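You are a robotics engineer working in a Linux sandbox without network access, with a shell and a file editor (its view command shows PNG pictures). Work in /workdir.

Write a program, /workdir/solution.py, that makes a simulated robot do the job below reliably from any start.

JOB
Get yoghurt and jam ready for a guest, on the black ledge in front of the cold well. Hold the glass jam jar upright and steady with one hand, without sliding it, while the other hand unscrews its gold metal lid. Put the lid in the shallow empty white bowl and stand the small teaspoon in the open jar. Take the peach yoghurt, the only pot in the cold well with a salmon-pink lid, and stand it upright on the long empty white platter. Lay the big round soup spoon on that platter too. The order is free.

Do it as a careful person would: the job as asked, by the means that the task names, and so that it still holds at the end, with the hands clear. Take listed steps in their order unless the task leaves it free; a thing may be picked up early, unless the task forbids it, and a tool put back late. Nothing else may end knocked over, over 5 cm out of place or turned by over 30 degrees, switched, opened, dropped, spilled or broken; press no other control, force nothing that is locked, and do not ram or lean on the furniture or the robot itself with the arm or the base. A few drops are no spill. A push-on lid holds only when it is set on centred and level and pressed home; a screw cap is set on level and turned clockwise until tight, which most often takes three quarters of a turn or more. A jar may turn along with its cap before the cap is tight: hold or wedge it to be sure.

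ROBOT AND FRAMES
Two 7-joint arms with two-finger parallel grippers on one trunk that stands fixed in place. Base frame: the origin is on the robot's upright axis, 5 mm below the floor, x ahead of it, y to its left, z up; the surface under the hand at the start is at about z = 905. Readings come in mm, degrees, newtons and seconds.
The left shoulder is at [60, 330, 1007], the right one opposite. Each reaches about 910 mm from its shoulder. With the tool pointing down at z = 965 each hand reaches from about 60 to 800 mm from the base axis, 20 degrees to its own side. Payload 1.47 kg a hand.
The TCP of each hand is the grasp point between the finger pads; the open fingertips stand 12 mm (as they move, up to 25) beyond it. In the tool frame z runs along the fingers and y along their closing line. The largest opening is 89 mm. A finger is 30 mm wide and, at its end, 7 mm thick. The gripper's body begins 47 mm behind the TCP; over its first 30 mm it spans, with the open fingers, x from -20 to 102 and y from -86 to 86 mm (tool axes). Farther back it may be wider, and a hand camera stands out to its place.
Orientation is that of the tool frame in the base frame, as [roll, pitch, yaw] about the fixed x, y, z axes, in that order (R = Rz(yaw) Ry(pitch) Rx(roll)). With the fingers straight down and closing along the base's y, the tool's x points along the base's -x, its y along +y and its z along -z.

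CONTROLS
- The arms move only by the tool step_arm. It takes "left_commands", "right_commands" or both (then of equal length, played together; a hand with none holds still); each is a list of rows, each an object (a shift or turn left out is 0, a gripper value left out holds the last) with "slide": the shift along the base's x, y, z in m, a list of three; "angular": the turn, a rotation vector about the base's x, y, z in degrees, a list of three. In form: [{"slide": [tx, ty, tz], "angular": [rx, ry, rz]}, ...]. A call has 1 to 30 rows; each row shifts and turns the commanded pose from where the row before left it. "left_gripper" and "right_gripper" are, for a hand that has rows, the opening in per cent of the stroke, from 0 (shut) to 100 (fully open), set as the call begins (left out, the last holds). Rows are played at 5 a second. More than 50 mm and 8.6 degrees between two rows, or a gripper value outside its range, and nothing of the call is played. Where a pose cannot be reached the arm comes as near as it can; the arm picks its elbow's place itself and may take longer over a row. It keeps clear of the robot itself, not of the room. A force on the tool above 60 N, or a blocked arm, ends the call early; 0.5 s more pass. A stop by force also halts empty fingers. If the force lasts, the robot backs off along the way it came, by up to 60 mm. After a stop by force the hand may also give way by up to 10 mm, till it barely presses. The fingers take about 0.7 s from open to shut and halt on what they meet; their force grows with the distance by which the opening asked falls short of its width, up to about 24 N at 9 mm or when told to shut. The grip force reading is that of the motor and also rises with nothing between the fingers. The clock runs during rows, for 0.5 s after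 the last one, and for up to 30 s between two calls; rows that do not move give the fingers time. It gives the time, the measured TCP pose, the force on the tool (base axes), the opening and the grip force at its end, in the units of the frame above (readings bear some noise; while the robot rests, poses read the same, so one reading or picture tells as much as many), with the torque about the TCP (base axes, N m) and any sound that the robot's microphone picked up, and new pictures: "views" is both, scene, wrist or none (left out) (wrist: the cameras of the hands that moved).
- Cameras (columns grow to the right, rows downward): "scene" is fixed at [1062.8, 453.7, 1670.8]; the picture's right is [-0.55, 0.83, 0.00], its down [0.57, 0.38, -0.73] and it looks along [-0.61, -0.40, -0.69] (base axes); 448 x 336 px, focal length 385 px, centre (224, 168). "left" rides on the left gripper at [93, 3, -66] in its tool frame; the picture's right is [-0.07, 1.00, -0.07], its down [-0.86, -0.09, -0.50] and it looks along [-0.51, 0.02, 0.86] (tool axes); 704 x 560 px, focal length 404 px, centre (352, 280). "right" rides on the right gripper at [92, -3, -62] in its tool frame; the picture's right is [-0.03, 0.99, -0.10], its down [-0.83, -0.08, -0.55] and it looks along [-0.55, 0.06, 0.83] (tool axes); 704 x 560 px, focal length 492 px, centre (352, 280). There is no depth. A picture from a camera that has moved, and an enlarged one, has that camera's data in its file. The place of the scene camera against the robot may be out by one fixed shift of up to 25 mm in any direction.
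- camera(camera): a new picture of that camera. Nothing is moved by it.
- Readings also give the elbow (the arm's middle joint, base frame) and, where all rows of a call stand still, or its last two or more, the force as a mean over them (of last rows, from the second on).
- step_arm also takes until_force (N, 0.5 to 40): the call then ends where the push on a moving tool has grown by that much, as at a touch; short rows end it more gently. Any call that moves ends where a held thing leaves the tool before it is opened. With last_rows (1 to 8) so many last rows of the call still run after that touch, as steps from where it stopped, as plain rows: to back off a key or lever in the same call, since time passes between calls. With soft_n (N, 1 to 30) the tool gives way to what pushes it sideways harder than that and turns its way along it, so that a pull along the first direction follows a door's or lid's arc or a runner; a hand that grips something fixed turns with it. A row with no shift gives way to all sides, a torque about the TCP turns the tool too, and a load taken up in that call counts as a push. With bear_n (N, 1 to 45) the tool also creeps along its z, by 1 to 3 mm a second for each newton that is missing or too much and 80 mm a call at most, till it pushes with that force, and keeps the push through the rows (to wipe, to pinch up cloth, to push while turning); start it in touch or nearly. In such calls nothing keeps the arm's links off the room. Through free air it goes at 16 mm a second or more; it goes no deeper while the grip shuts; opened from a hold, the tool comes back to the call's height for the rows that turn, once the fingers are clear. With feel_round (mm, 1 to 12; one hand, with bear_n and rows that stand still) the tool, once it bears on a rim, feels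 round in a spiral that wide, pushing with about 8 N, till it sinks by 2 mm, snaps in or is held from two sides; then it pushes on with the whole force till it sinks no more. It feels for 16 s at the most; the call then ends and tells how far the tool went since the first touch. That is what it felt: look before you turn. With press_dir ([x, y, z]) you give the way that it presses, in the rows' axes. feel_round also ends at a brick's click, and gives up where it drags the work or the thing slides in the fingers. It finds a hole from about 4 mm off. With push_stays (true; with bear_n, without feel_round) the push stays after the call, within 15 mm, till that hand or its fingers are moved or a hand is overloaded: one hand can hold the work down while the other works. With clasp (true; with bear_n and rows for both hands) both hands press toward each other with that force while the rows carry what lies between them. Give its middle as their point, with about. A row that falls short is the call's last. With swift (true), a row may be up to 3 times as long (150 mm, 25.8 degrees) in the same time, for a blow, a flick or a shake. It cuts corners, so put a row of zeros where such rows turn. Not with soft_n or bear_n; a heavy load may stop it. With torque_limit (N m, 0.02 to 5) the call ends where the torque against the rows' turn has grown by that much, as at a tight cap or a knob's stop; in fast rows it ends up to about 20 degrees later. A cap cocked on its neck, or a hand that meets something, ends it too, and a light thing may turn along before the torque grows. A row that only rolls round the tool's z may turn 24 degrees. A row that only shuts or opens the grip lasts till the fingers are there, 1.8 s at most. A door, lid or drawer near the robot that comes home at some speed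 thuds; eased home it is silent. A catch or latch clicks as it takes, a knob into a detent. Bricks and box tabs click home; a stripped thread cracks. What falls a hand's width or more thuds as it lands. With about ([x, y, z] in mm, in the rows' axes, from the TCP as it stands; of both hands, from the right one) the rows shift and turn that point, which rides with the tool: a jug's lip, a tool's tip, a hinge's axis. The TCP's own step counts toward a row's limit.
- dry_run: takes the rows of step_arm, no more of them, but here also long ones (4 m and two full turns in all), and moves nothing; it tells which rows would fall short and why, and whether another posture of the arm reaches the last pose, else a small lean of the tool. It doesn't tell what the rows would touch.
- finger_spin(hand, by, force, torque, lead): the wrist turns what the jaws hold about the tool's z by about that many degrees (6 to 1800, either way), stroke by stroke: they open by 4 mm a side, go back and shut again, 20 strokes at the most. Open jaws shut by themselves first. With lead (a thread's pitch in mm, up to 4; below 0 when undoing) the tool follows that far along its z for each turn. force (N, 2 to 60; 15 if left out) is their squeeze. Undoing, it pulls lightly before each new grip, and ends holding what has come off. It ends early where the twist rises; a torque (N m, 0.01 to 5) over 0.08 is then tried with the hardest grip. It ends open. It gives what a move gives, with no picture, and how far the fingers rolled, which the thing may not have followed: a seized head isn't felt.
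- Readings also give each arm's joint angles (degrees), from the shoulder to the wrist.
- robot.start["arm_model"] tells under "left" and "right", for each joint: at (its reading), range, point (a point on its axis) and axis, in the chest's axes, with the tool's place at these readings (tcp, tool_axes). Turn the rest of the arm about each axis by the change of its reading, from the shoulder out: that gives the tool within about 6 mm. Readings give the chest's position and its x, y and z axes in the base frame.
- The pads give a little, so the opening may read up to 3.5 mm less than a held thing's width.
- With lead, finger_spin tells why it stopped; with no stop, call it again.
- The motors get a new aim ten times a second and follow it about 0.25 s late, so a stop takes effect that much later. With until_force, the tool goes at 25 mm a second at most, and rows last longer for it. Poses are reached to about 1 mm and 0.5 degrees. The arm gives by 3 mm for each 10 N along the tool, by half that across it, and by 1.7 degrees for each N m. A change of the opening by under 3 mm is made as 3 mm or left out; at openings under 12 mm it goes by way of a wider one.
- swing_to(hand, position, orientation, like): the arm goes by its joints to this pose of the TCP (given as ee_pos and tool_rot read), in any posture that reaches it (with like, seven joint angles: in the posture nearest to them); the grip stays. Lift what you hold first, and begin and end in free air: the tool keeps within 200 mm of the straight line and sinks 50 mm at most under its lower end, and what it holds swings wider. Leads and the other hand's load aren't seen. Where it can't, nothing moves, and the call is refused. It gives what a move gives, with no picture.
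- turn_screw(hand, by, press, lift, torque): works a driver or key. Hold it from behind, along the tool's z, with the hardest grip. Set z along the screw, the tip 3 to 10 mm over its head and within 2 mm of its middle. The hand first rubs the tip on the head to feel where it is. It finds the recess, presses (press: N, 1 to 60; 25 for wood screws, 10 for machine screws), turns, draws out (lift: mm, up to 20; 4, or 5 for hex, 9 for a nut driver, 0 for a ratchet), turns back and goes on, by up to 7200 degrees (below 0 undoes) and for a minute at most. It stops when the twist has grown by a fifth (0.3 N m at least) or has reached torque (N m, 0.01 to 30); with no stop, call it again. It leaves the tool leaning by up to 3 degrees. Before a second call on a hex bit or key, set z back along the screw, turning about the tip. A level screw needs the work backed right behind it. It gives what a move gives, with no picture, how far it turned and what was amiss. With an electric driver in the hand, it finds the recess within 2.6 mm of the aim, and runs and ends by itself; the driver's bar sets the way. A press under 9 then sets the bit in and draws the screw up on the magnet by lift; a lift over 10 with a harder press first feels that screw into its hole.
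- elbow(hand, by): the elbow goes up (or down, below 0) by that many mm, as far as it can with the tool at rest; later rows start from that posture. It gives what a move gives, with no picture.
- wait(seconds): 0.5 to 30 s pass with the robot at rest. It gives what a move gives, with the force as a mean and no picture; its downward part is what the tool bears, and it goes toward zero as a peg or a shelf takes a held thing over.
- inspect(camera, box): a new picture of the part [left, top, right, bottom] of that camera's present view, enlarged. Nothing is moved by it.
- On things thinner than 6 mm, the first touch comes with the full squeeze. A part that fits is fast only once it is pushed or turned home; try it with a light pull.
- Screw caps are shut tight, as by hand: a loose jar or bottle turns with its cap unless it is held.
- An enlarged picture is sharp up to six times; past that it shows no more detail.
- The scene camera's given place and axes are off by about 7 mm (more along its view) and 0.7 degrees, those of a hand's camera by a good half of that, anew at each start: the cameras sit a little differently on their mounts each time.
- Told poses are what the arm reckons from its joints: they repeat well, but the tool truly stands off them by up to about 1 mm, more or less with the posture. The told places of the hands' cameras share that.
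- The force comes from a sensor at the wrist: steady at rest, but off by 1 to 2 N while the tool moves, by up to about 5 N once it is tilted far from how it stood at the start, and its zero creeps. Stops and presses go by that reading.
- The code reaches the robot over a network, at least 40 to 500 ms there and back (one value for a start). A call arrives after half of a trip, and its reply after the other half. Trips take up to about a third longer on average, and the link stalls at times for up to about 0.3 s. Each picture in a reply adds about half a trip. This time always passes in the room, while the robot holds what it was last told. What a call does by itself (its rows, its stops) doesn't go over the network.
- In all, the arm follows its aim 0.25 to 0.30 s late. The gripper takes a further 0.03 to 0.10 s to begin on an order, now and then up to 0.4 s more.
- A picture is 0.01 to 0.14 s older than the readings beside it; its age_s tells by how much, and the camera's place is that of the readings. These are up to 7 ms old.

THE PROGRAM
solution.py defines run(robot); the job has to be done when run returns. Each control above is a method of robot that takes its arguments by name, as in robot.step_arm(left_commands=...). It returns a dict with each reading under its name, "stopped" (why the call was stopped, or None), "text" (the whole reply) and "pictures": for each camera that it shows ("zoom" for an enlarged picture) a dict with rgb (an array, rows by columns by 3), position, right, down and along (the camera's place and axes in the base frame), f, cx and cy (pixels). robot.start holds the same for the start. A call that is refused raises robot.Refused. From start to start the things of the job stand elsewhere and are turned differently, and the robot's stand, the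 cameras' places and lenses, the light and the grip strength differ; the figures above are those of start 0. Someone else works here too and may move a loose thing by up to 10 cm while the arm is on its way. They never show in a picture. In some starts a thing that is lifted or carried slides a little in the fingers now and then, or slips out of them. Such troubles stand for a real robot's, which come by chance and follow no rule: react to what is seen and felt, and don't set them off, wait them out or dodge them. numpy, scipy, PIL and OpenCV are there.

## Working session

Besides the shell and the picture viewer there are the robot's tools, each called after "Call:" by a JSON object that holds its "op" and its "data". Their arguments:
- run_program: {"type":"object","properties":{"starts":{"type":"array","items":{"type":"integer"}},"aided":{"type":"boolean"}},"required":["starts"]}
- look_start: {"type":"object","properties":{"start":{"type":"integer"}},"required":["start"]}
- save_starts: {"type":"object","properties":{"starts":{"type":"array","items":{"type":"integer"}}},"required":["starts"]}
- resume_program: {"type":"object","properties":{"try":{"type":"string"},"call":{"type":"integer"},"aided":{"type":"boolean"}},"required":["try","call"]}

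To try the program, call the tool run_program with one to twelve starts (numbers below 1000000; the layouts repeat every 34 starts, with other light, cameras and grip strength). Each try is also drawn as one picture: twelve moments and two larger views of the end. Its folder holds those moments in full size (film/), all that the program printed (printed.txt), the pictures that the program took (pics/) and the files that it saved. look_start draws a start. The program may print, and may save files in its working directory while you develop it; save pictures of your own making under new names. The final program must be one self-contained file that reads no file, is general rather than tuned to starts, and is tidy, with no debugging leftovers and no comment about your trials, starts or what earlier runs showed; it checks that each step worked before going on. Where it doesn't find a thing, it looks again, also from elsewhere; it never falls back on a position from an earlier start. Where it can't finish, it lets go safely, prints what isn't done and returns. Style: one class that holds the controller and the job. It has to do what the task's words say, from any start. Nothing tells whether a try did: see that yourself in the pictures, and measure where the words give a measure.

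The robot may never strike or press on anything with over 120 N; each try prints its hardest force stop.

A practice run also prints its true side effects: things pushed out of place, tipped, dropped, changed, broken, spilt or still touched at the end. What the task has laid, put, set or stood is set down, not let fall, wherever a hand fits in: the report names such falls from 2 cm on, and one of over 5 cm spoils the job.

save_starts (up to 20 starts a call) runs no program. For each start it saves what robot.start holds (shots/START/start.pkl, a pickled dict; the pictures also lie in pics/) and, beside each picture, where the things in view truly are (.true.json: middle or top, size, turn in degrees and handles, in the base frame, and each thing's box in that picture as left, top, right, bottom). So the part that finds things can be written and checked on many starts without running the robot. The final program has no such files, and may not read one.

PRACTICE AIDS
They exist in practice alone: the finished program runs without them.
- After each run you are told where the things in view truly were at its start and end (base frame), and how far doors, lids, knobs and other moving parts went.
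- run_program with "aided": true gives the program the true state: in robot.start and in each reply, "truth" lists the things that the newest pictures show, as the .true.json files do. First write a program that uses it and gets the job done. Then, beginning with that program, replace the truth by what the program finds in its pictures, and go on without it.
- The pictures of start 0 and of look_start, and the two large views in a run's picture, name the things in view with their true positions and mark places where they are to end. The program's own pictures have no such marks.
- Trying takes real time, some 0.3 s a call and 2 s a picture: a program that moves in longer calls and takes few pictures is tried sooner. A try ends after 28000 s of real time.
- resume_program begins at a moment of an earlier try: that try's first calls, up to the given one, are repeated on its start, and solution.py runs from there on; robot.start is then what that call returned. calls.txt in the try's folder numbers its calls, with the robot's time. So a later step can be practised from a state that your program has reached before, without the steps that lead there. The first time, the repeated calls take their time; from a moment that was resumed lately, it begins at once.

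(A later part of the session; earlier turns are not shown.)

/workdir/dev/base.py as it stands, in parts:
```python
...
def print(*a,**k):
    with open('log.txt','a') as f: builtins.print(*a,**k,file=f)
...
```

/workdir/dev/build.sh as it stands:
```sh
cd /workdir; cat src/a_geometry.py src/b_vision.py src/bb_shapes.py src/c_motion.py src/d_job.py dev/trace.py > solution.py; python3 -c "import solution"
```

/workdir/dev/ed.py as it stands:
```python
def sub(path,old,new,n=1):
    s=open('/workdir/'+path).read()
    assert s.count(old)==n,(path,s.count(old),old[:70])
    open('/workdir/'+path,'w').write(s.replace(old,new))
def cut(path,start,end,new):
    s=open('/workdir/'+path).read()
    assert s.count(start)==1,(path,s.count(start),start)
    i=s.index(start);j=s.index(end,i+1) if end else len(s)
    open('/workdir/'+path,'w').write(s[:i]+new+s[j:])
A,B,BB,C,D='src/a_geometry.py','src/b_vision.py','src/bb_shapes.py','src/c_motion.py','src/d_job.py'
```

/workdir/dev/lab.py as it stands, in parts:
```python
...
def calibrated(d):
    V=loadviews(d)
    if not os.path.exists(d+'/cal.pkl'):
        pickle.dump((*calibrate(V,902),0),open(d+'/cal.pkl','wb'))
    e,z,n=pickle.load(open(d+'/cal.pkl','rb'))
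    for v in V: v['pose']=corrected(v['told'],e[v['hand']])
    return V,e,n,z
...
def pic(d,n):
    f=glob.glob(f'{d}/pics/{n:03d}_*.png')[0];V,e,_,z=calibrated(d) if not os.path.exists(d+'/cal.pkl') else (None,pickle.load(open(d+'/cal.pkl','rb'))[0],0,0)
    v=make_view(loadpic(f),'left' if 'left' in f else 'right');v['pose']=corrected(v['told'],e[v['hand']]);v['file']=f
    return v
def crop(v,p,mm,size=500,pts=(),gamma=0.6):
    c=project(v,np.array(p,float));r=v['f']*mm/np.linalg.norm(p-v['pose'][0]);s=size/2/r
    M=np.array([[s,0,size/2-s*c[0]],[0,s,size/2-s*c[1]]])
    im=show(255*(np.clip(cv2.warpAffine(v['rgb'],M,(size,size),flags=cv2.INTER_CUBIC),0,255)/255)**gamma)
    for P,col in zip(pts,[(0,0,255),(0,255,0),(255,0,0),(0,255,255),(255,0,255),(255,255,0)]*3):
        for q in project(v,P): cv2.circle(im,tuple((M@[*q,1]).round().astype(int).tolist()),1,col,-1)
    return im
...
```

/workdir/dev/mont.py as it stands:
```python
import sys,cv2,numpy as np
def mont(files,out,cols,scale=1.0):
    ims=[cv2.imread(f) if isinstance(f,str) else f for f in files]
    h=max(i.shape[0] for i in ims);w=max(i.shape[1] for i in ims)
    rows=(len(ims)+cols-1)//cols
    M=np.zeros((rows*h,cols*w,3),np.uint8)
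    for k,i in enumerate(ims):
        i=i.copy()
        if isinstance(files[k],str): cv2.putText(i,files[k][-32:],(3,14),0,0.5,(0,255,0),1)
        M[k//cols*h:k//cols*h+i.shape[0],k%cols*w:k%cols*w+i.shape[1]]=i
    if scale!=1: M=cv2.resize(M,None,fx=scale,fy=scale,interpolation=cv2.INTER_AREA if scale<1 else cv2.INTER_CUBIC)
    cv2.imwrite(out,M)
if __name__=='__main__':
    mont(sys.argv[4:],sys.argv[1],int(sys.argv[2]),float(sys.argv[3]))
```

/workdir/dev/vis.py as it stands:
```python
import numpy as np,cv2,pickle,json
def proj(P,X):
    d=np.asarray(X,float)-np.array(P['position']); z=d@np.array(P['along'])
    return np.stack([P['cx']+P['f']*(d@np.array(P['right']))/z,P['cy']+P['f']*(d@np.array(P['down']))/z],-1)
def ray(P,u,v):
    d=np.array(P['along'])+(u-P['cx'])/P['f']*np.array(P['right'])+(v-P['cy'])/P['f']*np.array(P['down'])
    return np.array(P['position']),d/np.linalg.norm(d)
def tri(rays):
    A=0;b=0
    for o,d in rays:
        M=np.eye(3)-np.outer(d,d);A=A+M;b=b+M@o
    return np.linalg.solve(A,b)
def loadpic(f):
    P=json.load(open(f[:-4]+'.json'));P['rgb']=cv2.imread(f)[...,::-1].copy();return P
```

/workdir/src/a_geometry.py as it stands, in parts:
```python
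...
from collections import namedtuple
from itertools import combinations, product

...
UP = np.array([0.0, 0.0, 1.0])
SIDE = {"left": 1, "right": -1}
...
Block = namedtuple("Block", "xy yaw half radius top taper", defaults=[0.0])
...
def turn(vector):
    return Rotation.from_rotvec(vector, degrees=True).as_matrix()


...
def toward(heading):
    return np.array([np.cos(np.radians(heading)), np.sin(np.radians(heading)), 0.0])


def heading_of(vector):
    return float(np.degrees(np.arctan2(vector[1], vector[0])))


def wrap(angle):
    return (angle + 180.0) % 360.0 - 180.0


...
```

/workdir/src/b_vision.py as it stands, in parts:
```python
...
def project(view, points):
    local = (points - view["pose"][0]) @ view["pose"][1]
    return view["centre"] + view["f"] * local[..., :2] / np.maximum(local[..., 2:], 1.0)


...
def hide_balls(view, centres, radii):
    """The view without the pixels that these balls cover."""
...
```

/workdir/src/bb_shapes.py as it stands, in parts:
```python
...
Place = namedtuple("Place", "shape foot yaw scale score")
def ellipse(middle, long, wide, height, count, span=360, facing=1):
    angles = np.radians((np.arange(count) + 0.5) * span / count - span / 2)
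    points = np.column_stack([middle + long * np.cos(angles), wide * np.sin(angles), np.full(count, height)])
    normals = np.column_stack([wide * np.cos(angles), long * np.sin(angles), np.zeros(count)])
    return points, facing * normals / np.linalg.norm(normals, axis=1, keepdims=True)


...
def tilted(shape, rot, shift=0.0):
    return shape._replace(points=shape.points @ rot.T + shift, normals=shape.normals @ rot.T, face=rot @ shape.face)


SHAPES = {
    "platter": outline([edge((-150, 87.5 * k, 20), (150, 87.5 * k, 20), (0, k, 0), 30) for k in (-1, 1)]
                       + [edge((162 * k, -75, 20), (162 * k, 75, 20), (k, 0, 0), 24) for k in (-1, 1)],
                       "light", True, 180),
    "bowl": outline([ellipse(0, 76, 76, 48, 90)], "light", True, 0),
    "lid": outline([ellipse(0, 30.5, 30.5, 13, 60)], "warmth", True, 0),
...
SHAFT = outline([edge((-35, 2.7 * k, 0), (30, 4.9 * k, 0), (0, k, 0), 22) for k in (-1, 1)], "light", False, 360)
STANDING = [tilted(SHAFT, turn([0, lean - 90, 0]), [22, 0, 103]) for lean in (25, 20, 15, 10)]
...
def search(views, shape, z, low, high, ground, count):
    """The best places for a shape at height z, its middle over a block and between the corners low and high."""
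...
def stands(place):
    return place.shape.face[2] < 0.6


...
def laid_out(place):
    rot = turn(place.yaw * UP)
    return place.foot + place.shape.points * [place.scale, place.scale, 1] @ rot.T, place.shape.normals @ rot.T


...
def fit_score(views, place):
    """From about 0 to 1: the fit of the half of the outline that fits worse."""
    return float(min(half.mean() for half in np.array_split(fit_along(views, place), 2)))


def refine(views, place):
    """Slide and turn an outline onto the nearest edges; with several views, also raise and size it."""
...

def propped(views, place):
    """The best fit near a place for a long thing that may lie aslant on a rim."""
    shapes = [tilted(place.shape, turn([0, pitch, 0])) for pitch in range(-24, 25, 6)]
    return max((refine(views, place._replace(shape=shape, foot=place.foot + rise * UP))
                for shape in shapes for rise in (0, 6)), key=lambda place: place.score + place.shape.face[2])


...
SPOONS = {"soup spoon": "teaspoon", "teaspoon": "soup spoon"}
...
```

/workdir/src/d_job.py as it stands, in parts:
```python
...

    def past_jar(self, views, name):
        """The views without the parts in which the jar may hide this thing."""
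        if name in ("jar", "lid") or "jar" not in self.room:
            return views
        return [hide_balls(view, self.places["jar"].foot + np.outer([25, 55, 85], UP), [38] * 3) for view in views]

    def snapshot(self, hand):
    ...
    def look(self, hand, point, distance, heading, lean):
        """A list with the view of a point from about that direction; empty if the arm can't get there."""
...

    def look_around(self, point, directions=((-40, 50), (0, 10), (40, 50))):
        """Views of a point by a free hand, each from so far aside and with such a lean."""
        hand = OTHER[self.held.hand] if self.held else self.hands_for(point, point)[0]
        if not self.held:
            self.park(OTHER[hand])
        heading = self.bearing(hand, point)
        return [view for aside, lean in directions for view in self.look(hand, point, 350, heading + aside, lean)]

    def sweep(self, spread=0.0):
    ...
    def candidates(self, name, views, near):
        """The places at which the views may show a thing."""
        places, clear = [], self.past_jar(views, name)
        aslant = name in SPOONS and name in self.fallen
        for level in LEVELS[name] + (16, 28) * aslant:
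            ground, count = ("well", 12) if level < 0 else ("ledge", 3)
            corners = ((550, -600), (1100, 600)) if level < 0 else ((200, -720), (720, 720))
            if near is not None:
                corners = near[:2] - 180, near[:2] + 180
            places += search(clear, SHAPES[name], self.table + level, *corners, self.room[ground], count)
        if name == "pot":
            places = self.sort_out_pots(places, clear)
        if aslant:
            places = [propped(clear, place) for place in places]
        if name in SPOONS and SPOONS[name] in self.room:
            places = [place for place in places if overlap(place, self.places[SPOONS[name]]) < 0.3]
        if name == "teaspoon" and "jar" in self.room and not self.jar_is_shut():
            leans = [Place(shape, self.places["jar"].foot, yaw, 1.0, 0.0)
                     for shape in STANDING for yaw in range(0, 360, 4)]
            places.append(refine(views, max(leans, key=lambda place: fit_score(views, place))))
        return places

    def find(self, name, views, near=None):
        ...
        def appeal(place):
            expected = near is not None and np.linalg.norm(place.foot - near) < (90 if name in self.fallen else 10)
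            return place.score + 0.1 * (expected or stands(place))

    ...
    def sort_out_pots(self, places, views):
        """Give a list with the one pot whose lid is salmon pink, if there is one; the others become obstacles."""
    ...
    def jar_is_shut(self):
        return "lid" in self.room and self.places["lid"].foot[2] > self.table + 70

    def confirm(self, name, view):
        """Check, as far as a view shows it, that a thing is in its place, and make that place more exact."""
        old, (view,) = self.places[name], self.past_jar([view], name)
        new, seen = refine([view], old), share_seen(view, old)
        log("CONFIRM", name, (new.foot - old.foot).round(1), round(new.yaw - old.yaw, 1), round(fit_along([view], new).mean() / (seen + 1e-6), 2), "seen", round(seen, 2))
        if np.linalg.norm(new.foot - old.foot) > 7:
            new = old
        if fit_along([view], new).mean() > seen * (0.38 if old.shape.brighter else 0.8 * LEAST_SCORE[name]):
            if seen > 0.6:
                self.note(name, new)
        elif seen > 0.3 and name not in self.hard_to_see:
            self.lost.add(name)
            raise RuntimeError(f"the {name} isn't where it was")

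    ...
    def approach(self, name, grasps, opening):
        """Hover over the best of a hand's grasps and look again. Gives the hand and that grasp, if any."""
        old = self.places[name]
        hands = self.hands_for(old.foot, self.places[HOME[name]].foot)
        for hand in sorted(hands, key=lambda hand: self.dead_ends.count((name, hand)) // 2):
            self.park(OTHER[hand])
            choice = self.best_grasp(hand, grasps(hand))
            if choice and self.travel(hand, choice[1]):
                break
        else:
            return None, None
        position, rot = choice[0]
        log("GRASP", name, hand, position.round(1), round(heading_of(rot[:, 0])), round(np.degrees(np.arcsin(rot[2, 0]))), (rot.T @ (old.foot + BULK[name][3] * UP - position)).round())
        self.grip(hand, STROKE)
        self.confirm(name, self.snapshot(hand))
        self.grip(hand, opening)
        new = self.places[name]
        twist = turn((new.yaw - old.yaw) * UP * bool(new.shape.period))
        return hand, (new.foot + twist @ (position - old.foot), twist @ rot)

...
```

View /tmp/m.png

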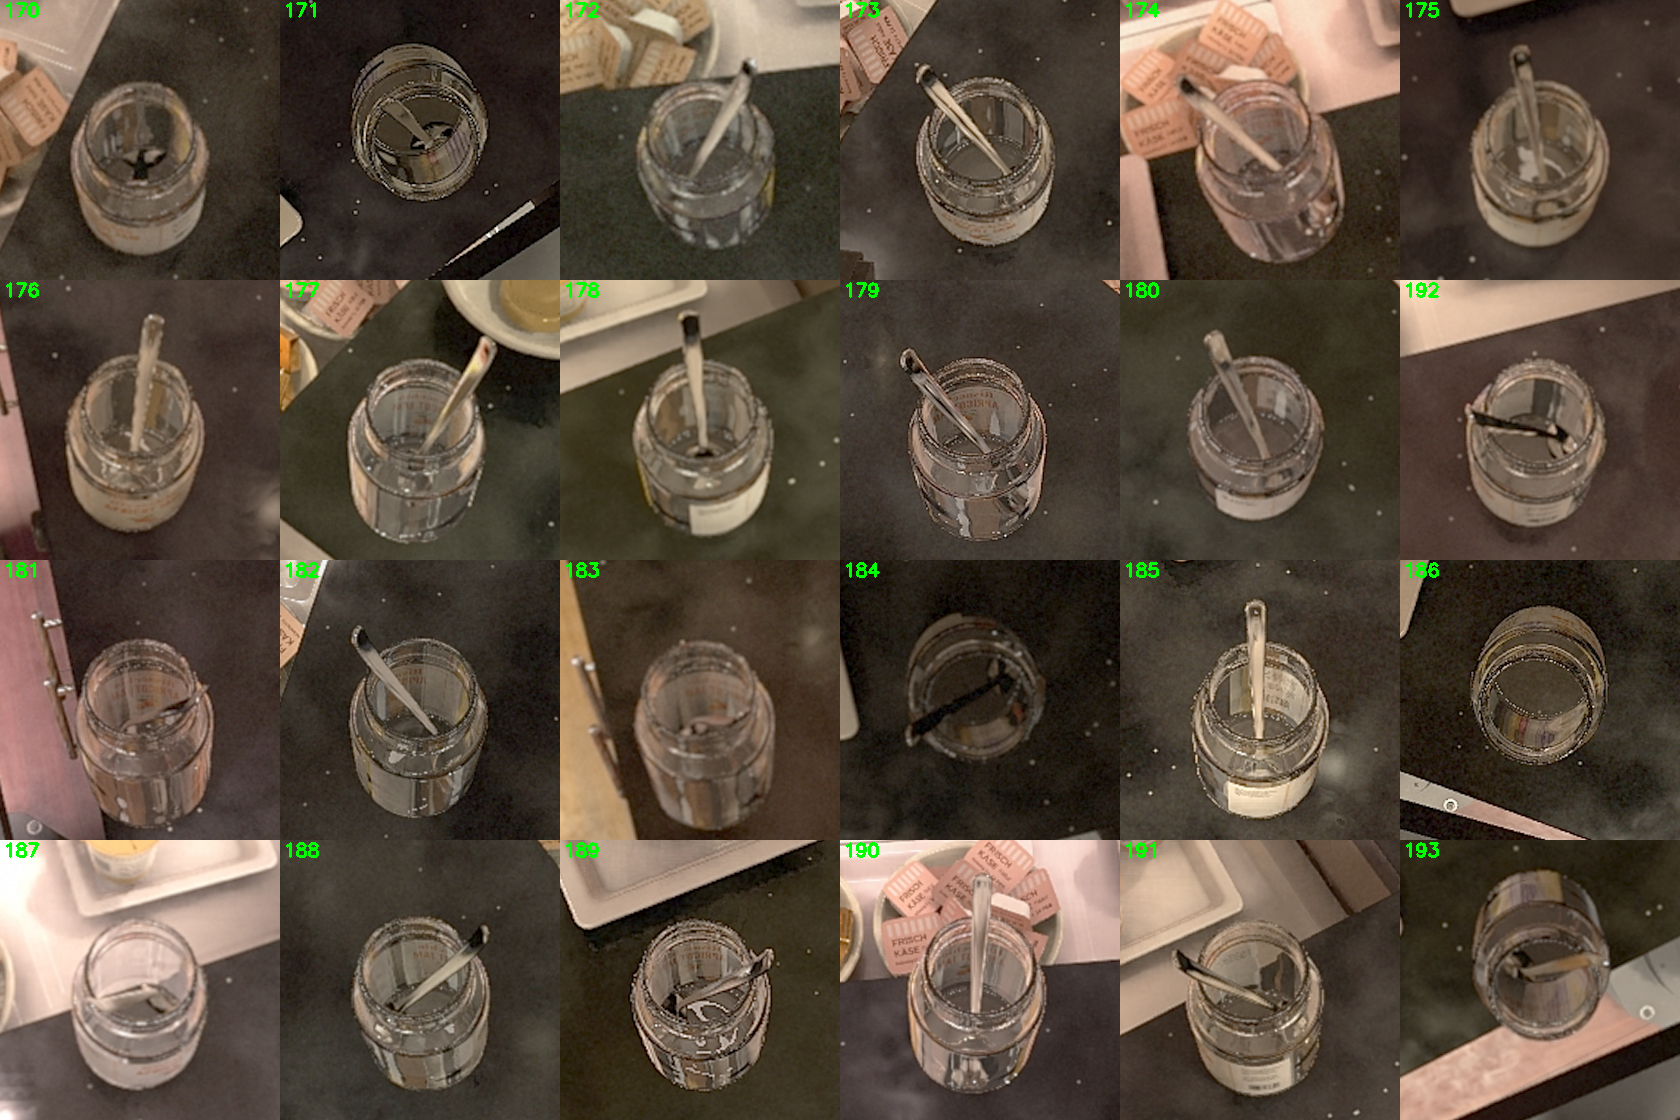

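```bash
cd /workdir && cat > /tmp/st3.py <<'EOF'
exec(open('/workdir/dev/lab.py').read())
R=pickle.load(open('/tmp/st1.pkl','rb'))
def ring(v,foot,rad=4):
    c=np.vstack([foot+ellipse(0,r,r,h,48)[0] for r,h in ((27,100),(27,93),(27,87))])
    return hide_balls(v,c,[rad]*len(c))
def hull(v,foot):
    c=np.vstack([foot+ellipse(0,r,r,h,48)[0] for r,h in ((31,103),(38,78),(38,0))])
    free=v['free'].copy();cv2.fillConvexPoly(free,cv2.convexHull(project(v,c).astype(np.int32)),0);return dict(v,free=free)
ST2=[tilted(SHAFT, turn([s,0,0])@turn([0, lean - 90, 0]), [22, 0, 103]) for lean in (25, 20, 15) for s in (-8,0,8)]
for d,foot,s,c,z in R:
    W=[pic(d,k) for k in c[-3:]]
    if np.linalg.norm(W[0]['pose'][0]-W[-1]['pose'][0])<60: W=W[1:]
    out=[]
    for name,U,S in (('plain',W,STANDING),('ring',[ring(v,foot) for v in W],STANDING),('tilt',W,ST2)):
        leans=[Place(s,foot,y,1.0,0.0) for s in S for y in range(0,360,4)]
        sc=np.array([fit_score(U,p) for p in leans])
        b=refine(U,leans[sc.argmax()])
        far=[k for k,p in enumerate(leans) if abs(wrap(p.yaw-b.yaw))>40]
        b2=refine(U,leans[far[sc[far].argmax()]])
        out.append(f'{name} y{b.yaw:4.0f} k{sc.argmax()//90} {sc.max():.2f}>{b.score:.2f} | {sc[far].max():.2f}>{b2.score:.2f}')
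    print(d[-3:],len(W),'  '.join(out),[round(wrap(heading_of(v['pose'][1][:,2])-b.yaw)) for v in W])
EOF
time python3 /tmp/st3.py
```

```text
170 3 plain y 113 k0 0.84>0.80 | 0.49>0.49  ring y 112 k1 0.84>0.83 | 0.58>0.56  tilt y 113 k1 0.84>0.80 | 0.47>0.47 [177, 37, -105]
171 2 plain y  -0 k0 0.77>0.72 | 0.60>0.52  ring y 348 k3 0.75>0.61 | 0.58>0.43  tilt y   7 k6 0.77>0.76 | 0.65>0.65 [-90, 146]
172 3 plain y 304 k0 0.85>0.83 | 0.55>0.55  ring y 302 k2 0.79>0.67 | 0.58>0.54  tilt y 304 k1 0.85>0.83 | 0.54>0.51 [66, -101, 147]
173 3 plain y 347 k1 0.82>0.75 | 0.56>0.55  ring y 347 k1 0.75>0.70 | 0.54>0.53  tilt y 347 k4 0.82>0.75 | 0.50>0.50 [-43, 144, 38]
174 3 plain y  49 k0 0.76>0.78 | 0.58>0.57  ring y  49 k0 0.70>0.62 | 0.68>0.58  tilt y  49 k1 0.76>0.78 | 0.58>0.55 [-55, 151, 25]
175 2 plain y  78 k3 0.70>0.71 | 0.57>0.55  ring y 234 k1 0.70>0.60 | 0.67>0.66  tilt y  86 k8 0.75>0.76 | 0.62>0.60 [116, -24]
176 2 plain y  65 k2 0.82>0.78 | 0.52>0.52  ring y  64 k2 0.86>0.81 | 0.56>0.60  tilt y  65 k7 0.82>0.78 | 0.55>0.49 [149, 6]
177 3 plain y 249 k1 0.77>0.83 | 0.49>0.47  ring y 251 k0 0.74>0.62 | 0.48>0.31  tilt y 249 k4 0.77>0.83 | 0.49>0.47 [50, -79, 130]
178 3 plain y 337 k1 0.88>0.88 | 0.50>0.50  ring y 340 k1 0.87>0.82 | 0.59>0.61  tilt y 337 k4 0.88>0.88 | 0.49>0.49 [-1, -162, 80]
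179 3 plain y 107 k0 0.79>0.79 | 0.66>0.65  ring y 267 k1 0.72>0.67 | 0.68>0.61  tilt y 107 k1 0.79>0.79 | 0.71>0.63 [-58, 93, -27]
180 2 plain y  83 k0 0.74>0.77 | 0.57>0.54  ring y  85 k0 0.64>0.61 | 0.61>0.57  tilt y  83 k1 0.74>0.77 | 0.58>0.58 [109, -36]
192 3 plain y  95 k0 0.79>0.81 | 0.53>0.51  ring y  95 k0 0.71>0.75 | 0.57>0.58  tilt y  95 k1 0.79>0.81 | 0.54>0.52 [-122, 112, -41]
181 2 plain y 321 k1 0.72>0.69 | 0.63>0.60  ring y 253 k0 0.64>0.58 | 0.61>0.45  tilt y 316 k2 0.72>0.68 | 0.69>0.69 [-102, 122]
182 3 plain y 352 k1 0.80>0.83 | 0.63>0.60  ring y 341 k3 0.82>0.83 | 0.66>0.54  tilt y 344 k3 0.81>0.82 | 0.63>0.60 [-60, -179, 20]
183 2 plain y 296 k1 0.74>0.75 | 0.61>0.62  ring y 258 k0 0.76>0.58 | 0.55>0.39  tilt y 296 k4 0.74>0.75 | 0.63>0.59 [-78, 139]
184 2 plain y  81 k0 0.63>0.60 | 0.60>0.59  ring y 322 k3 0.64>0.53 | 0.63>0.58  tilt y  82 k0 0.64>0.61 | 0.62>0.62 [-144, 78]
185 2 plain y  68 k3 0.81>0.90 | 0.66>0.68  ring y  65 k3 0.84>0.86 | 0.64>0.62  tilt y  76 k5 0.82>0.83 | 0.68>0.65 [120, -19]
186 2 plain y 289 k3 0.67>0.57 | 0.62>0.57  ring y 357 k3 0.71>0.68 | 0.70>0.73  tilt y 255 k4 0.60>0.51 | 0.59>0.52 [-68, 168]
187 3 plain y 119 k0 0.79>0.81 | 0.52>0.51  ring y 122 k1 0.75>0.72 | 0.59>0.58  tilt y 119 k1 0.79>0.81 | 0.52>0.54 [-145, 90, -65]
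188 2 plain y 339 k1 0.68>0.68 | 0.60>0.55  ring y 212 k3 0.63>0.61 | 0.62>0.65  tilt y 338 k5 0.69>0.71 | 0.60>0.57 [-136, 82]
189 2 plain y 328 k0 0.76>0.76 | 0.70>0.69  ring y  66 k3 0.73>0.75 | 0.72>0.62  tilt y 328 k1 0.76>0.76 | 0.70>0.59 [-112, 97]
190 3 plain y 347 k0 0.84>0.78 | 0.59>0.60  ring y 171 k3 0.77>0.75 | 0.69>0.64  tilt y 347 k1 0.84>0.78 | 0.60>0.60 [-5, -113, 75]
191 3 plain y  73 k2 0.82>0.76 | 0.62>0.57  ring y  70 k1 0.76>0.73 | 0.68>0.65  tilt y  73 k7 0.82>0.76 | 0.61>0.59 [-89, 107, -9]
193 2 plain y 291 k0 0.81>0.81 | 0.66>0.60  ring y 103 k2 0.72>0.75 | 0.69>0.68  tilt y 281 k0 0.85>0.84 | 0.61>0.60 [10, -116]
real	0m11.621s
user	0m11.648s
sys	0m0.136s
```

```bash
cd /workdir && grep -n "^from\|^import" src/a_geometry.py && grep -n "past_jar\|look_around" src/*.py && python3 - <<'EOF'
import sys
sys.path.insert(0,'/workdir/dev')
from ed import *
sub(A,"from itertools import combinations, product","from itertools import combinations, islice, product")
sub(D,'''    def past_jar(self, views, name):
        """The views without the parts in which the jar may hide this thing."""
        if name in ("jar", "lid") or "jar" not in self.room:
            return views
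        return [hide_balls(view, self.places["jar"].foot + np.outer([25, 55, 85], UP), [38] * 3) for view in views]
''','''    def unhidden(self, views, name, z):
        """The views without the parts in which the jar or the bowl may hide a thing that stands at height z."""
        if name not in ("jar", "lid") and "jar" in self.room:
            body = self.places["jar"].foot + np.outer([25, 55, 85], UP)
            views = [hide_balls(view, body, [38] * len(body)) for view in views]
        if name in SPOONS and "bowl" in self.room and z < self.table + 10:
            wall = self.places["bowl"].foot + ellipse(0, 60, 60, 38, 30)[0]
            views = [hide_balls(view, wall, [20] * len(wall)) for view in views]
        return views
''')
sub(D,'''    def look_around(self, point, directions=((-40, 50), (0, 10), (40, 50))):
        """Views of a point by a free hand, each from so far aside and with such a lean."""
''','''    def look_around(self, point):
        """Views of a point by a free hand, from three directions."""
''')
sub(D,'''        return [view for aside, lean in directions for view in self.look(hand, point, 350, heading + aside, lean)]
''','''        views = (view for aside, lean in ((-40, 50), (0, 10), (40, 50), (70 * SIDE[hand], 5), (-70 * SIDE[hand], 5))
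                 for view in self.look(hand, point, 350, heading + aside, lean))
        return list(islice(views, 3))
''')
sub(D,'''        places, clear = [], self.past_jar(views, name)
        aslant = name in SPOONS and name in self.fallen
''','''        places, aslant = [], name in SPOONS and name in self.fallen
''')
sub(D,'''            places += search(clear, SHAPES[name]''','''            clear = self.unhidden(views, name, self.table + level)
            places += search(clear, SHAPES[name]''')
sub(D,'''            places = self.sort_out_pots(places, clear)''','''            places = self.sort_out_pots(places, self.unhidden(views, name, self.table))''')
sub(D,'''        if name == "teaspoon" and "jar" in self.room and not self.jar_is_shut():
''','''        if self.may_be_in_jar(name):
''')
sub(D,'''            return place.score + 0.1 * (expected or stands(place))''','''            return place.score + (0.04 if stands(place) else 0.1 * expected)''')
sub(D,'''    def confirm(self, name, view):''','''    def may_be_in_jar(self, name):
        """Whether this is the teaspoon and it has been stood in the open jar or has fallen."""
        if name != "teaspoon" or name not in self.places or "jar" not in self.room or self.jar_is_shut():
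            return False
        return name in self.fallen or stands(self.places[name])

    def confirm(self, name, view):''')
sub(D,'''        old, (view,) = self.places[name], self.past_jar([view], name)
''','''        old = self.places[name]
        view = self.unhidden([view], name, old.foot[2])[0]
''')
EOF
cat > /tmp/r186c.py <<'EOF'
exec(open('/workdir/dev/lab.py').read())
d='/workdir/runs/041_start186'
V,e,n,z=calibrated(d)
ledge=Block(np.array([450.,0]),0,(200,2000),0,z)
W=[pic(d,k) for k in [257,262,268]]
bowl=search(W,SHAPES['bowl'],z,(300,-700),(600,-300),ledge,1)[0]
wall=bowl.foot+ellipse(0,60,60,38,30)[0]
W=[hide_balls(v,wall,[20]*30) for v in W]
for lv in (0,6):
    P=search(W,SHAPES['teaspoon'],z+lv,(195,-565),(555,-205),ledge,3)
    print([(p.foot.round(),round(p.yaw),round(p.score,2),[round(fit_score([v],p),2) for v in W]) for p in P])
    if lv==0:p=P[0]
for v in W: v['rgb']=v['rgb']*(0.4+0.6*v['free'][...,None]).astype(np.float32)
cv2.imwrite('/tmp/m.png',np.hstack([crop(v,p.foot+30*toward(p.yaw),60,560,[laid_out(p)[0]]) for v in W]))
EOF
python3 /tmp/r186c.py; grep -n "def view_pose" -A10 src/*.py
```

```text
6:from collections import namedtuple
7:from itertools import combinations, product
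9:import cv2
10:import numpy as np
11:from scipy import fft, ndimage
12:from scipy.optimize import least_squares
13:from scipy.spatial.distance import cdist
14:from scipy.spatial.transform import Rotation
src/d_job.py:13:    def past_jar(self, views, name):
src/d_job.py:33:    def look_around(self, point, directions=((-40, 50), (0, 10), (40, 50))):
src/d_job.py:85:        places, clear = [], self.past_jar(views, name)
src/d_job.py:158:        old, (view,) = self.places[name], self.past_jar([view], name)
src/d_job.py:175:        if old and self.find(name, self.look_around(laid_out(old)[0].mean(0)), old.foot):
src/d_job.py:663:                views = self.look_around(laid_out(self.places[home])[0].mean(0))
[(array([ 365., -443.,  906.]), 357, 0.59, [0.6, 0.34, 0.27]), (array([ 336., -443.,  905.]), 338, 0.5, [0.51, 0.33, 0.35]), (array([ 389., -444.,  908.]), 191, 0.48, [0.38, 0.54, 0.3])]
[(array([ 365., -443.,  907.]), 357, 0.52, [0.53, 0.3, 0.29]), (array([ 554., -318.,  913.]), 93, 0.44, [0.38, 0.0, 0.51]), (array([ 276., -345.,  912.]), 95, 0.41, [0.41, 0.26, 0.51])]
src/c_motion.py:238:    def view_pose(self, hand, point, distance, heading, lean):
src/c_motion.py-239-        """The tool pose that shows a point a little above the picture's middle, clear of the fingers."""
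src/c_motion.py-240-        rot = aim(heading, lean)
src/c_motion.py-241-        offset, axes = self.mount[hand]
src/c_motion.py-242-        return point - rot @ (offset + axes @ [0.0, -0.1 * distance, distance]), rot
src/c_motion.py-243-
src/c_motion.py-244-
```

View /tmp/m.png

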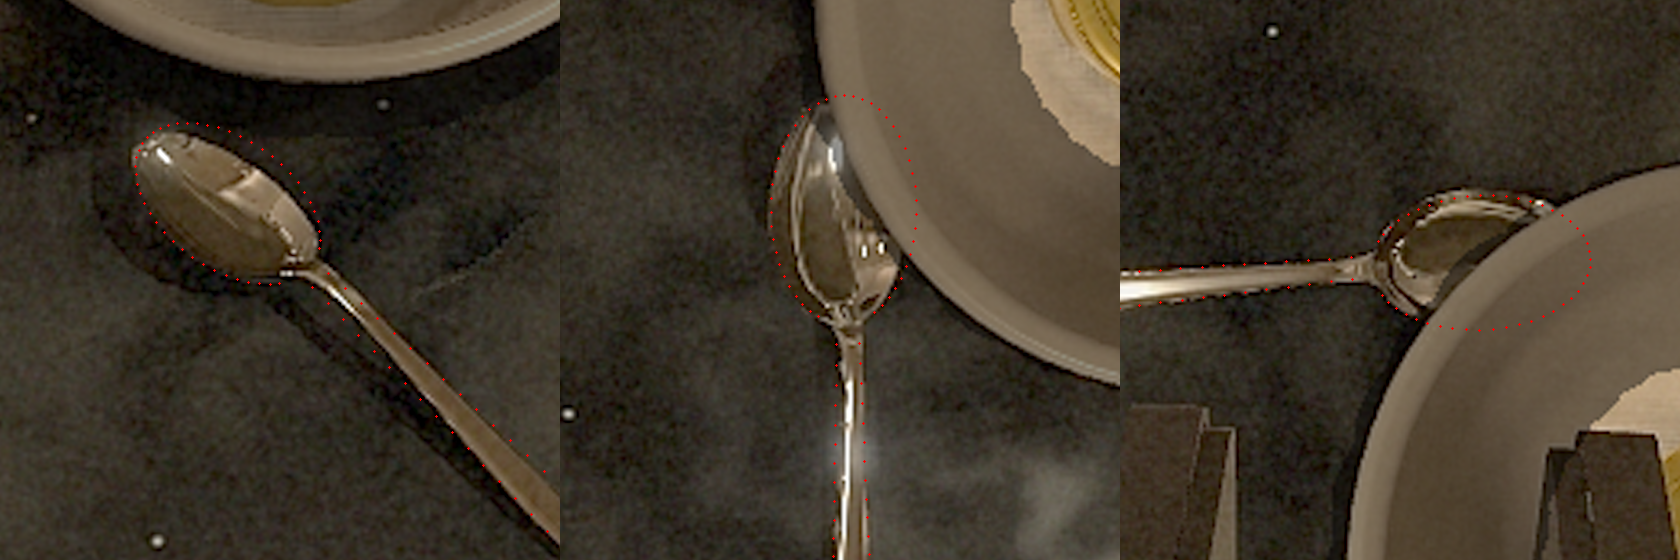

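```bash
cd /workdir && cat >> /tmp/r186c.py <<'EOF'
P=search(W,SHAPES['teaspoon'],z,(195,-565),(555,-205),ledge,3)
for p in P:
  out=[]
  for roll in (-30,-24,-18,-12,0,12,18,24,30):
    r=turn([roll,0,0]);c=np.array([0,0,8.])
    q=refine(W,p._replace(shape=tilted(p.shape,r,c-r@c)))
    out.append((roll,round(q.score,2)))
  print(p.foot.round(),out)
EOF
python3 /tmp/r186c.py; ls runs/041_start186; grep -h "^FIND teaspoon" runs/0[23]*/log.txt | wc -l
```

```text
[(array([ 365., -443.,  906.]), 357, 0.59, [0.6, 0.34, 0.27]), (array([ 336., -443.,  905.]), 338, 0.5, [0.51, 0.33, 0.35]), (array([ 389., -444.,  908.]), 191, 0.48, [0.38, 0.54, 0.3])]
[(array([ 365., -443.,  907.]), 357, 0.52, [0.53, 0.3, 0.29]), (array([ 554., -318.,  913.]), 93, 0.44, [0.38, 0.0, 0.51]), (array([ 276., -345.,  912.]), 95, 0.41, [0.41, 0.26, 0.51])]
[ 365. -443.  906.] [(-30, 0.58), (-24, 0.53), (-18, 0.55), (-12, 0.55), (0, 0.57), (12, 0.83), (18, 0.82), (24, 0.85), (30, 0.8)]
[ 336. -443.  905.] [(-30, 0.47), (-24, 0.52), (-18, 0.53), (-12, 0.54), (0, 0.48), (12, 0.51), (18, 0.51), (24, 0.46), (30, 0.42)]
[ 389. -444.  908.] [(-30, 0.39), (-24, 0.44), (-18, 0.42), (-12, 0.46), (0, 0.47), (12, 0.49), (18, 0.45), (24, 0.45), (30, 0.44)]
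cal.pkl
calls.txt
film
film.png
pics
printed.txt
solution.py
174
```

```bash
cd /workdir && python3 - <<'EOF'
import sys
sys.path.insert(0,'/workdir/dev')
from ed import *
sub(BB,'''def propped(views, place):
    """The best fit near a place for a long thing that may lie aslant on a rim."""
    shapes = [tilted(place.shape, turn([0, pitch, 0])) for pitch in range(-24, 25, 6)]
    return max((refine(views, place._replace(shape=shape, foot=place.foot + rise * UP))
                for shape in shapes for rise in (0, 6)), key=lambda place: place.score + place.shape.face[2])
''','''def best_tilt(views, place, aslant):
    """The best fit near a place for a spoon, which may lie tipped to a side or, if so told, aslant on a rim."""
    rolls = [turn([roll, 0, 0]) for roll in (-18, 18)]
    tilts = [place._replace(shape=tilted(place.shape, rot, 8 * (UP - rot @ UP))) for rot in rolls]
    if aslant:
        tilts += [place._replace(shape=tilted(place.shape, turn([0, pitch, 0])), foot=place.foot + rise * UP)
                  for pitch in range(-24, 25, 6) for rise in (0, 6)]
    return max(place, *(refine(views, tilt) for tilt in tilts), key=lambda place: place.score + place.shape.face[2])
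''')
sub(D,'''        if aslant:
            places = [propped(clear, place) for place in places]
''','''        if name in SPOONS:
            places = [best_tilt(self.unhidden(views, name, place.foot[2]), place, aslant) for place in places]
''')
EOF
sh dev/build.sh; grep -n "def candidates" -A26 src/d_job.py; sed -n 236,242p runs/041_start186/calls.txt; cat dev/s.sh dev/l.sh
```

```text
89:    def candidates(self, name, views, near):
90-        """The places at which the views may show a thing."""
91-        places, aslant = [], name in SPOONS and name in self.fallen
92-        for level in LEVELS[name] + (16, 28) * aslant:
93-            ground, count = ("well", 12) if level < 0 else ("ledge", 3)
94-            corners = ((550, -600), (1100, 600)) if level < 0 else ((200, -720), (720, 720))
95-            if near is not None:
96-                corners = near[:2] - 180, near[:2] + 180
97-            clear = self.unhidden(views, name, self.table + level)
98-            places += search(clear, SHAPES[name], self.table + level, *corners, self.room[ground], count)
99-        if name == "pot":
100-            places = self.sort_out_pots(places, self.unhidden(views, name, self.table))
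101-        if name in SPOONS:
102-            places = [best_tilt(self.unhidden(views, name, place.foot[2]), place, aslant) for place in places]
103-        if name in SPOONS and SPOONS[name] in self.room:
104-            places = [place for place in places if overlap(place, self.places[SPOONS[name]]) < 0.3]
105-        if self.may_be_in_jar(name):
106-            leans = [Place(shape, self.places["jar"].foot, yaw, 1.0, 0.0)
107-                     for shape in STANDING for yaw in range(0, 360, 4)]
108-            places.append(refine(views, max(leans, key=lambda place: fit_score(views, place))))
109-        return places
110-
111-    def find(self, name, views, near=None):
112-        """Search the views for a thing, everywhere or near a point, and note it. Tells whether it was found."""
113-        def appeal(place):
114-            expected = near is not None and np.linalg.norm(place.foot - near) < (90 if name in self.fallen else 10)
115-            return place.score + (0.04 if stands(place) else 0.1 * expected)
236 355.8 s camera
237 357.3 s swing_to
238 358.7 s swing_to
239 360.1 s swing_to
240 361.1 s wait
241 361.2 s camera
242 363.7 s swing_to
# summary of runs: s.sh runs/015*
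for d in "$@"; do echo "== $d"; head -${P:-8} $d/printed.txt | cut -c1-150; grep -e '^GRASP' -e '^CARRY' -e '^TROUBLE' -e '^SLIPPED' -e '^JARPLAN' -e REFUSED -e 'leant' -e 'hardest' -e 'thud' -e '^cpu' $d/log.txt | sed -e 's/np.float64//g' -e 's/  */ /g' -e 's/, /,/g' | cut -c1-${W:-110}; done
# usage: l.sh dir [from-pattern] [maxlines]
grep -v -e swing -e snapshot -e in_reach -e lid_comes -e roll/ -e '^FIND' -e '^POTS' $1/log.txt | sed -n "/${2:-GRASP}/,\$p" | sed -e 's/ q \[[^]]*\]//' -e "s/'until_force'/uf/" -e "s/'[a-z]*_gripper'/g/" -e 's/\(\.[0-9][0-9]\)[0-9]*/\1/g' -e 's/, /,/g' | cut -c1-${W:-190} | head -${3:-200}
```

Call:
{"op": "run_program", "data": {"starts": [186,181,184,188], "aided": true}}

```text
start 186: the program ran to its end; ended at 547 s after 374 calls; force stops 0; side effects: none; picture: runs/042_start186/film.png
truly, at the start (base frame, mm): apricot jam jar middle [388.0, -251.0, 958.0], turned 62.0 degrees; lid middle [388.0, -251.0, 1007.0], turned 127.0 degrees; spare bowl top [451.0, -515.0, 913.0], turned -83.0 degrees; teaspoon middle [375.0, -385.0, 914.0], turned -5.0 degrees; jam top [388.0, -251.0, 911.0], turned 62.0 degrees; peach yoghurt pot middle [724.0, -346.0, 810.0], turned -23.0 degrees; spare platter middle [481.0, -15.0, 917.0], turned -95.0 degrees; soup spoon middle [336.0, -83.0, 916.0], turned 94.0 degrees; spare bowl middle [451.0, -515.0, 932.0], turned -83.0 degrees; fridge switch middle [300.0, -129.0, 800.0], turned to 10.0 degrees (shut -10.0, open 10.0); foil lid middle [632.0, -98.0, 834.0], its own corners [[604.0, -99.0, 836.0], [639.0, -127.0, 843.0], [661.0, -96.0, 833.0], [626.0, -71.0, 826.0]], 100% lying open; fridge thermostat middle [285.0, -213.0, 797.0], turned to -25.0 degrees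 (shut -75.0, open 75.0); foil lid middle [655.0, -57.0, 838.0], its own corners [[631.0, -56.0, 823.0], [645.0, -74.0, 863.0], [680.0, -58.0, 854.0], [665.0, -41.0, 816.0]], 64% lying open; cream cheese portion middle [658.0, -64.0, 834.0], turned -48.0 degrees; foil lid middle [657.0, -27.0, 832.0], its own corners [[638.0, -6.0, 826.0], [640.0, -52.0, 823.0], [676.0, -48.0, 839.0], [672.0, -4.0, 841.0]], 100% lying open; foil lid middle [662.0, -97.0, 835.0], its own corners [[650.0, -111.0, 857.0], [677.0, -75.0, 851.0], [674.0, -83.0, 813.0], [648.0, -118.0, 820.0]], 21% lying open
truly, at the end (base frame, mm): apricot jam jar middle [388.0, -251.0, 958.0], turned 62.0 degrees; lid middle [450.0, -515.0, 920.0], turned 7.0 degrees; spare bowl top [451.0, -515.0, 913.0], turned -83.0 degrees; teaspoon middle [387.0, -250.0, 974.0], turned -101.0 degrees; jam top [388.0, -251.0, 911.0], turned 62.0 degrees; peach yoghurt pot middle [471.0, -107.0, 944.0], turned -23.0 degrees; spare platter middle [481.0, -15.0, 917.0], turned -95.0 degrees; soup spoon middle [468.0, 22.0, 920.0], turned 101.0 degrees; spare bowl middle [451.0, -515.0, 932.0], turned -83.0 degrees; side plate middle [507.0, 777.0, 948.0], turned -100.0 degrees; side plate middle [507.0, 777.0, 942.0], turned -105.0 degrees; side plate middle [507.0, 777.0, 935.0], turned -93.0 degrees; side plate middle [508.0, 777.0, 929.0], turned -92.0 degrees; side plate middle [508.0, 777.0, 923.0], turned -99.0 degrees; side plate middle [507.0, 777.0, 917.0], turned -113.0 degrees
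truly, parts that move: fridge switch turns from -10 (shut) to 10 (open) degrees: 10 at the start, 10 to 10 on the way, 10 at the end; fridge thermostat turns from -75 (shut) to 75 (open) degrees: -25 at the start, -25 to -25 on the way, -25 at the end; kitchen scale tare button slides from 0 (shut) to 2 (open) mm: -0 at the start, -0 to -0 on the way, -0 at the end; glass cupboard drawer slides from 0 (shut) to 475 (open) mm: 0 at the start, 0 to 0 on the way, 0 at the end
the soup spoon isn't where it was
the teaspoon isn't where it was
all is served

start 181: the program ran to its end; ended at 558 s after 382 calls; force stops 0; side effects: none; picture: runs/042_start181/film.png
truly, at the start (base frame, mm): apricot jam jar middle [275.0, -170.0, 953.0], turned 162.0 degrees; lid middle [275.0, -170.0, 1001.0], turned -161.0 degrees; spare bowl top [378.0, -520.0, 907.0], turned 139.0 degrees; teaspoon middle [444.0, -269.0, 908.0], turned 96.0 degrees; peach yoghurt pot middle [679.0, -316.0, 804.0], turned -22.0 degrees; spare platter middle [473.0, 266.0, 912.0], turned 88.0 degrees; soup spoon middle [300.0, 197.0, 910.0], turned -102.0 degrees; spare bowl middle [378.0, -520.0, 926.0], turned 139.0 degrees; kitchen scale tare button middle [505.0, -556.0, 920.0], slid to -0.0 (shut 0.0, open 2.0); kitchen scale middle [607.0, -549.0, 910.0], turned -118.0 degrees; foil lid middle [678.0, -318.0, 837.0], its own corners [[645.0, -330.0, 837.0], [693.0, -350.0, 837.0], [712.0, -302.0, 837.0], [665.0, -282.0, 837.0]], 100% lying open; foil lid middle [688.0, -240.0, 837.0], its own corners [[717.0, -220.0, 837.0], [665.0, -214.0, 837.0], [660.0, -265.0, 837.0], [711.0, -271.0, 837.0]], 100% lying open; foil lid middle [585.0, -68.0, 829.0], its own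 corners [[556.0, -70.0, 830.0], [592.0, -97.0, 838.0], [614.0, -66.0, 827.0], [578.0, -41.0, 821.0]], 100% lying open; pineapple yoghurt pot middle [688.0, -242.0, 804.0], turned 174.0 degrees
truly, at the end (base frame, mm): apricot jam jar middle [277.0, -168.0, 953.0], turned 163.0 degrees; lid middle [376.0, -521.0, 914.0], turned 71.0 degrees; spare bowl top [378.0, -520.0, 907.0], turned 139.0 degrees; jam top [277.0, -168.0, 905.0], turned 163.0 degrees; peach yoghurt pot middle [470.0, 175.0, 938.0], turned -21.0 degrees; spare platter middle [473.0, 266.0, 912.0], turned 88.0 degrees; soup spoon middle [459.0, 302.0, 914.0], turned -107.0 degrees; spare bowl middle [378.0, -520.0, 926.0], turned 139.0 degrees; kitchen scale tare button middle [505.0, -556.0, 920.0], slid to -0.0 (shut 0.0, open 2.0); kitchen scale middle [607.0, -549.0, 910.0], turned -118.0 degrees
truly, parts that move: kitchen scale tare button slides from 0 (shut) to 2 (open) mm: -0 at the start, -0 to -0 on the way, -0 at the end; cold well thermostat turns from -75 (shut) to 75 (open) degrees: -25 at the start, -25 to -25 on the way, -25 at the end; fridge thermostat turns from -75 (shut) to 75 (open) degrees: -25 at the start, -25 to -25 on the way, -25 at the end
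the teaspoon isn't where it was
the teaspoon didn't get to the jar
the teaspoon slipped out of the right hand
all is served

start 184: the program ran to its end; ended at 680 s after 391 calls; force stops 0; side effects: none; picture: runs/042_start184/film.png
truly, at the start (base frame, mm): apricot jam jar middle [426.0, 191.0, 946.0], turned -175.0 degrees; lid middle [426.0, 191.0, 995.0], turned -97.0 degrees; spare bowl top [468.0, -332.0, 900.0], turned 62.0 degrees; teaspoon middle [320.0, -271.0, 902.0], turned -120.0 degrees; jam top [426.0, 191.0, 898.0], turned -175.0 degrees; peach yoghurt pot middle [702.0, -317.0, 797.0], turned -23.0 degrees; spare platter middle [525.0, 412.0, 905.0], turned -99.0 degrees; soup spoon middle [344.0, 256.0, 904.0], turned -90.0 degrees; spare bowl middle [468.0, -332.0, 919.0], turned 62.0 degrees; fridge switch middle [278.0, -101.0, 787.0], turned to 10.0 degrees (shut -10.0, open 10.0); fridge thermostat middle [263.0, -185.0, 785.0], turned to -25.0 degrees (shut -75.0, open 75.0); foil lid middle [610.0, -69.0, 822.0], its own corners [[582.0, -71.0, 824.0], [617.0, -98.0, 831.0], [639.0, -67.0, 820.0], [604.0, -42.0, 814.0]], 100% lying open; foil lid middle [634.0, -28.0, 826.0], its own corners [[609.0, -28.0, 811.0], [623.0, -45.0, 850.0], [658.0, -29.0, 841.0], [643.0, -13.0, 804.0]], 64% lying open; foil lid middle [640.0, -69.0, 823.0], its own corners [[628.0, -83.0, 845.0], [655.0, -47.0, 839.0], [652.0, -55.0, 801.0], [626.0, -89.0, 808.0]], 21% lying open; cream cheese portion middle [636.0, -35.0, 822.0], turned -48.0 degrees; cream cheese portion middle [647.0, -74.0, 823.0], turned 53.0 degrees
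truly, at the end (base frame, mm): apricot jam jar middle [426.0, 191.0, 946.0], turned -174.0 degrees; lid middle [467.0, -334.0, 907.0], turned 81.0 degrees; spare bowl top [468.0, -333.0, 900.0], turned 62.0 degrees; teaspoon middle [426.0, 192.0, 961.0], turned -82.0 degrees; jam top [426.0, 191.0, 898.0], turned -174.0 degrees; peach yoghurt pot middle [510.0, 321.0, 931.0], turned -37.0 degrees; spare platter middle [525.0, 412.0, 905.0], turned -99.0 degrees; soup spoon middle [514.0, 449.0, 908.0], turned -84.0 degrees; kitchen scale tare button middle [486.0, -589.0, 914.0], slid to -0.0 (shut 0.0, open 2.0); spare bowl middle [468.0, -333.0, 919.0], turned 62.0 degrees; foil lid middle [509.0, 319.0, 965.0], its own corners [[474.0, 316.0, 965.0], [515.0, 284.0, 965.0], [546.0, 326.0, 965.0], [505.0, 357.0, 965.0]], 100% lying open; side plate middle [485.0, 805.0, 935.0], turned -100.0 degrees; side plate middle [485.0, 805.0, 929.0], turned -105.0 degrees; kitchen scale middle [585.0, -562.0, 903.0], turned -107.0 degrees; side plate middle [485.0, 805.0, 923.0], turned -93.0 degrees; side plate middle [485.0, 805.0, 917.0], turned -92.0 degrees
truly, parts that move: fridge switch turns from -10 (shut) to 10 (open) degrees: 10 at the start, 10 to 10 on the way, 10 at the end; fridge thermostat turns from -75 (shut) to 75 (open) degrees: -25 at the start, -25 to -25 on the way, -25 at the end; kitchen scale tare button slides from 0 (shut) to 2 (open) mm: -0 at the start, -0 to -0 on the way, -0 at the end; cold well thermostat turns from -75 (shut) to 75 (open) degrees: -25 at the start, -25 to -25 on the way, -25 at the end
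the teaspoon isn't where it was
all is served

start 188: the program ran to its end; ended at 546 s after 310 calls; force stops 0; side effects: none; picture: runs/042_start188/film.png
truly, at the start (base frame, mm): apricot jam jar middle [399.0, -199.0, 948.0], turned 119.0 degrees; lid middle [399.0, -199.0, 996.0], turned 122.0 degrees; spare bowl top [317.0, -562.0, 903.0], turned 17.0 degrees; teaspoon middle [447.0, -341.0, 904.0], turned 73.0 degrees; peach yoghurt pot middle [683.0, -337.0, 800.0], turned -22.0 degrees; spare platter middle [420.0, 267.0, 907.0], turned -75.0 degrees; soup spoon middle [343.0, -61.0, 906.0], turned -89.0 degrees; spare bowl middle [317.0, -562.0, 922.0], turned 17.0 degrees; kitchen scale tare button middle [497.0, -636.0, 916.0], slid to -0.0 (shut 0.0, open 2.0); foil lid middle [609.0, -49.0, 828.0], its own corners [[585.0, -49.0, 813.0], [599.0, -66.0, 852.0], [633.0, -50.0, 843.0], [618.0, -33.0, 806.0]], 64% lying open; foil lid middle [587.0, -90.0, 824.0], its own corners [[558.0, -93.0, 826.0], [594.0, -119.0, 833.0], [615.0, -88.0, 822.0], [580.0, -63.0, 816.0]], 100% lying open; foil lid middle [610.0, -19.0, 822.0], its own corners [[591.0, 1.0, 816.0], [593.0, -44.0, 813.0], [629.0, -39.0, 829.0], [625.0, 4.0, 831.0]], 100% lying open; cream cheese portion middle [611.0, -56.0, 824.0], turned -47.0 degrees; foil lid middle [616.0, -89.0, 825.0], its own corners [[605.0, -104.0, 847.0], [631.0, -67.0, 841.0], [628.0, -75.0, 803.0], [603.0, -110.0, 810.0]], 21% lying open; cream cheese portion middle [623.0, -94.0, 825.0], turned 54.0 degrees; foil lid middle [612.0, -59.0, 808.0], its own corners [[583.0, -62.0, 808.0], [619.0, -84.0, 825.0], [640.0, -55.0, 809.0], [604.0, -35.0, 793.0]], 100% lying open
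truly, at the end (base frame, mm): apricot jam jar middle [399.0, -199.0, 948.0], turned 120.0 degrees; lid middle [318.0, -562.0, 910.0], turned 83.0 degrees; spare bowl top [317.0, -562.0, 903.0], turned 17.0 degrees; peach yoghurt pot middle [443.0, 179.0, 934.0], turned 24.0 degrees; spare platter middle [420.0, 267.0, 907.0], turned -75.0 degrees; soup spoon middle [396.0, 298.0, 910.0], turned -90.0 degrees; spare bowl middle [317.0, -562.0, 922.0], turned 17.0 degrees; kitchen scale tare button middle [497.0, -636.0, 916.0], slid to -0.0 (shut 0.0, open 2.0); side plate middle [445.0, 782.0, 938.0], turned -99.0 degrees; side plate middle [445.0, 782.0, 931.0], turned -104.0 degrees; side plate middle [445.0, 782.0, 925.0], turned -92.0 degrees; side plate middle [445.0, 782.0, 919.0], turned -91.0 degrees; side plate middle [445.0, 782.0, 913.0], turned -98.0 degrees; side plate middle [445.0, 782.0, 907.0], turned -112.0 degrees; cereal bowl middle [508.0, -808.0, 931.0], turned -51.0 degrees; kitchen scale middle [598.0, -617.0, 906.0], turned -112.0 degrees
truly, parts that move: kitchen scale tare button slides from 0 (shut) to 2 (open) mm: -0 at the start, -0 to -0 on the way, -0 at the end; fridge thermostat turns from -75 (shut) to 75 (open) degrees: -25 at the start, -25 to -25 on the way, -25 at the end; cold well thermostat turns from -75 (shut) to 75 (open) degrees: -25 at the start, -25 to -25 on the way, -25 at the end
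all is served
```

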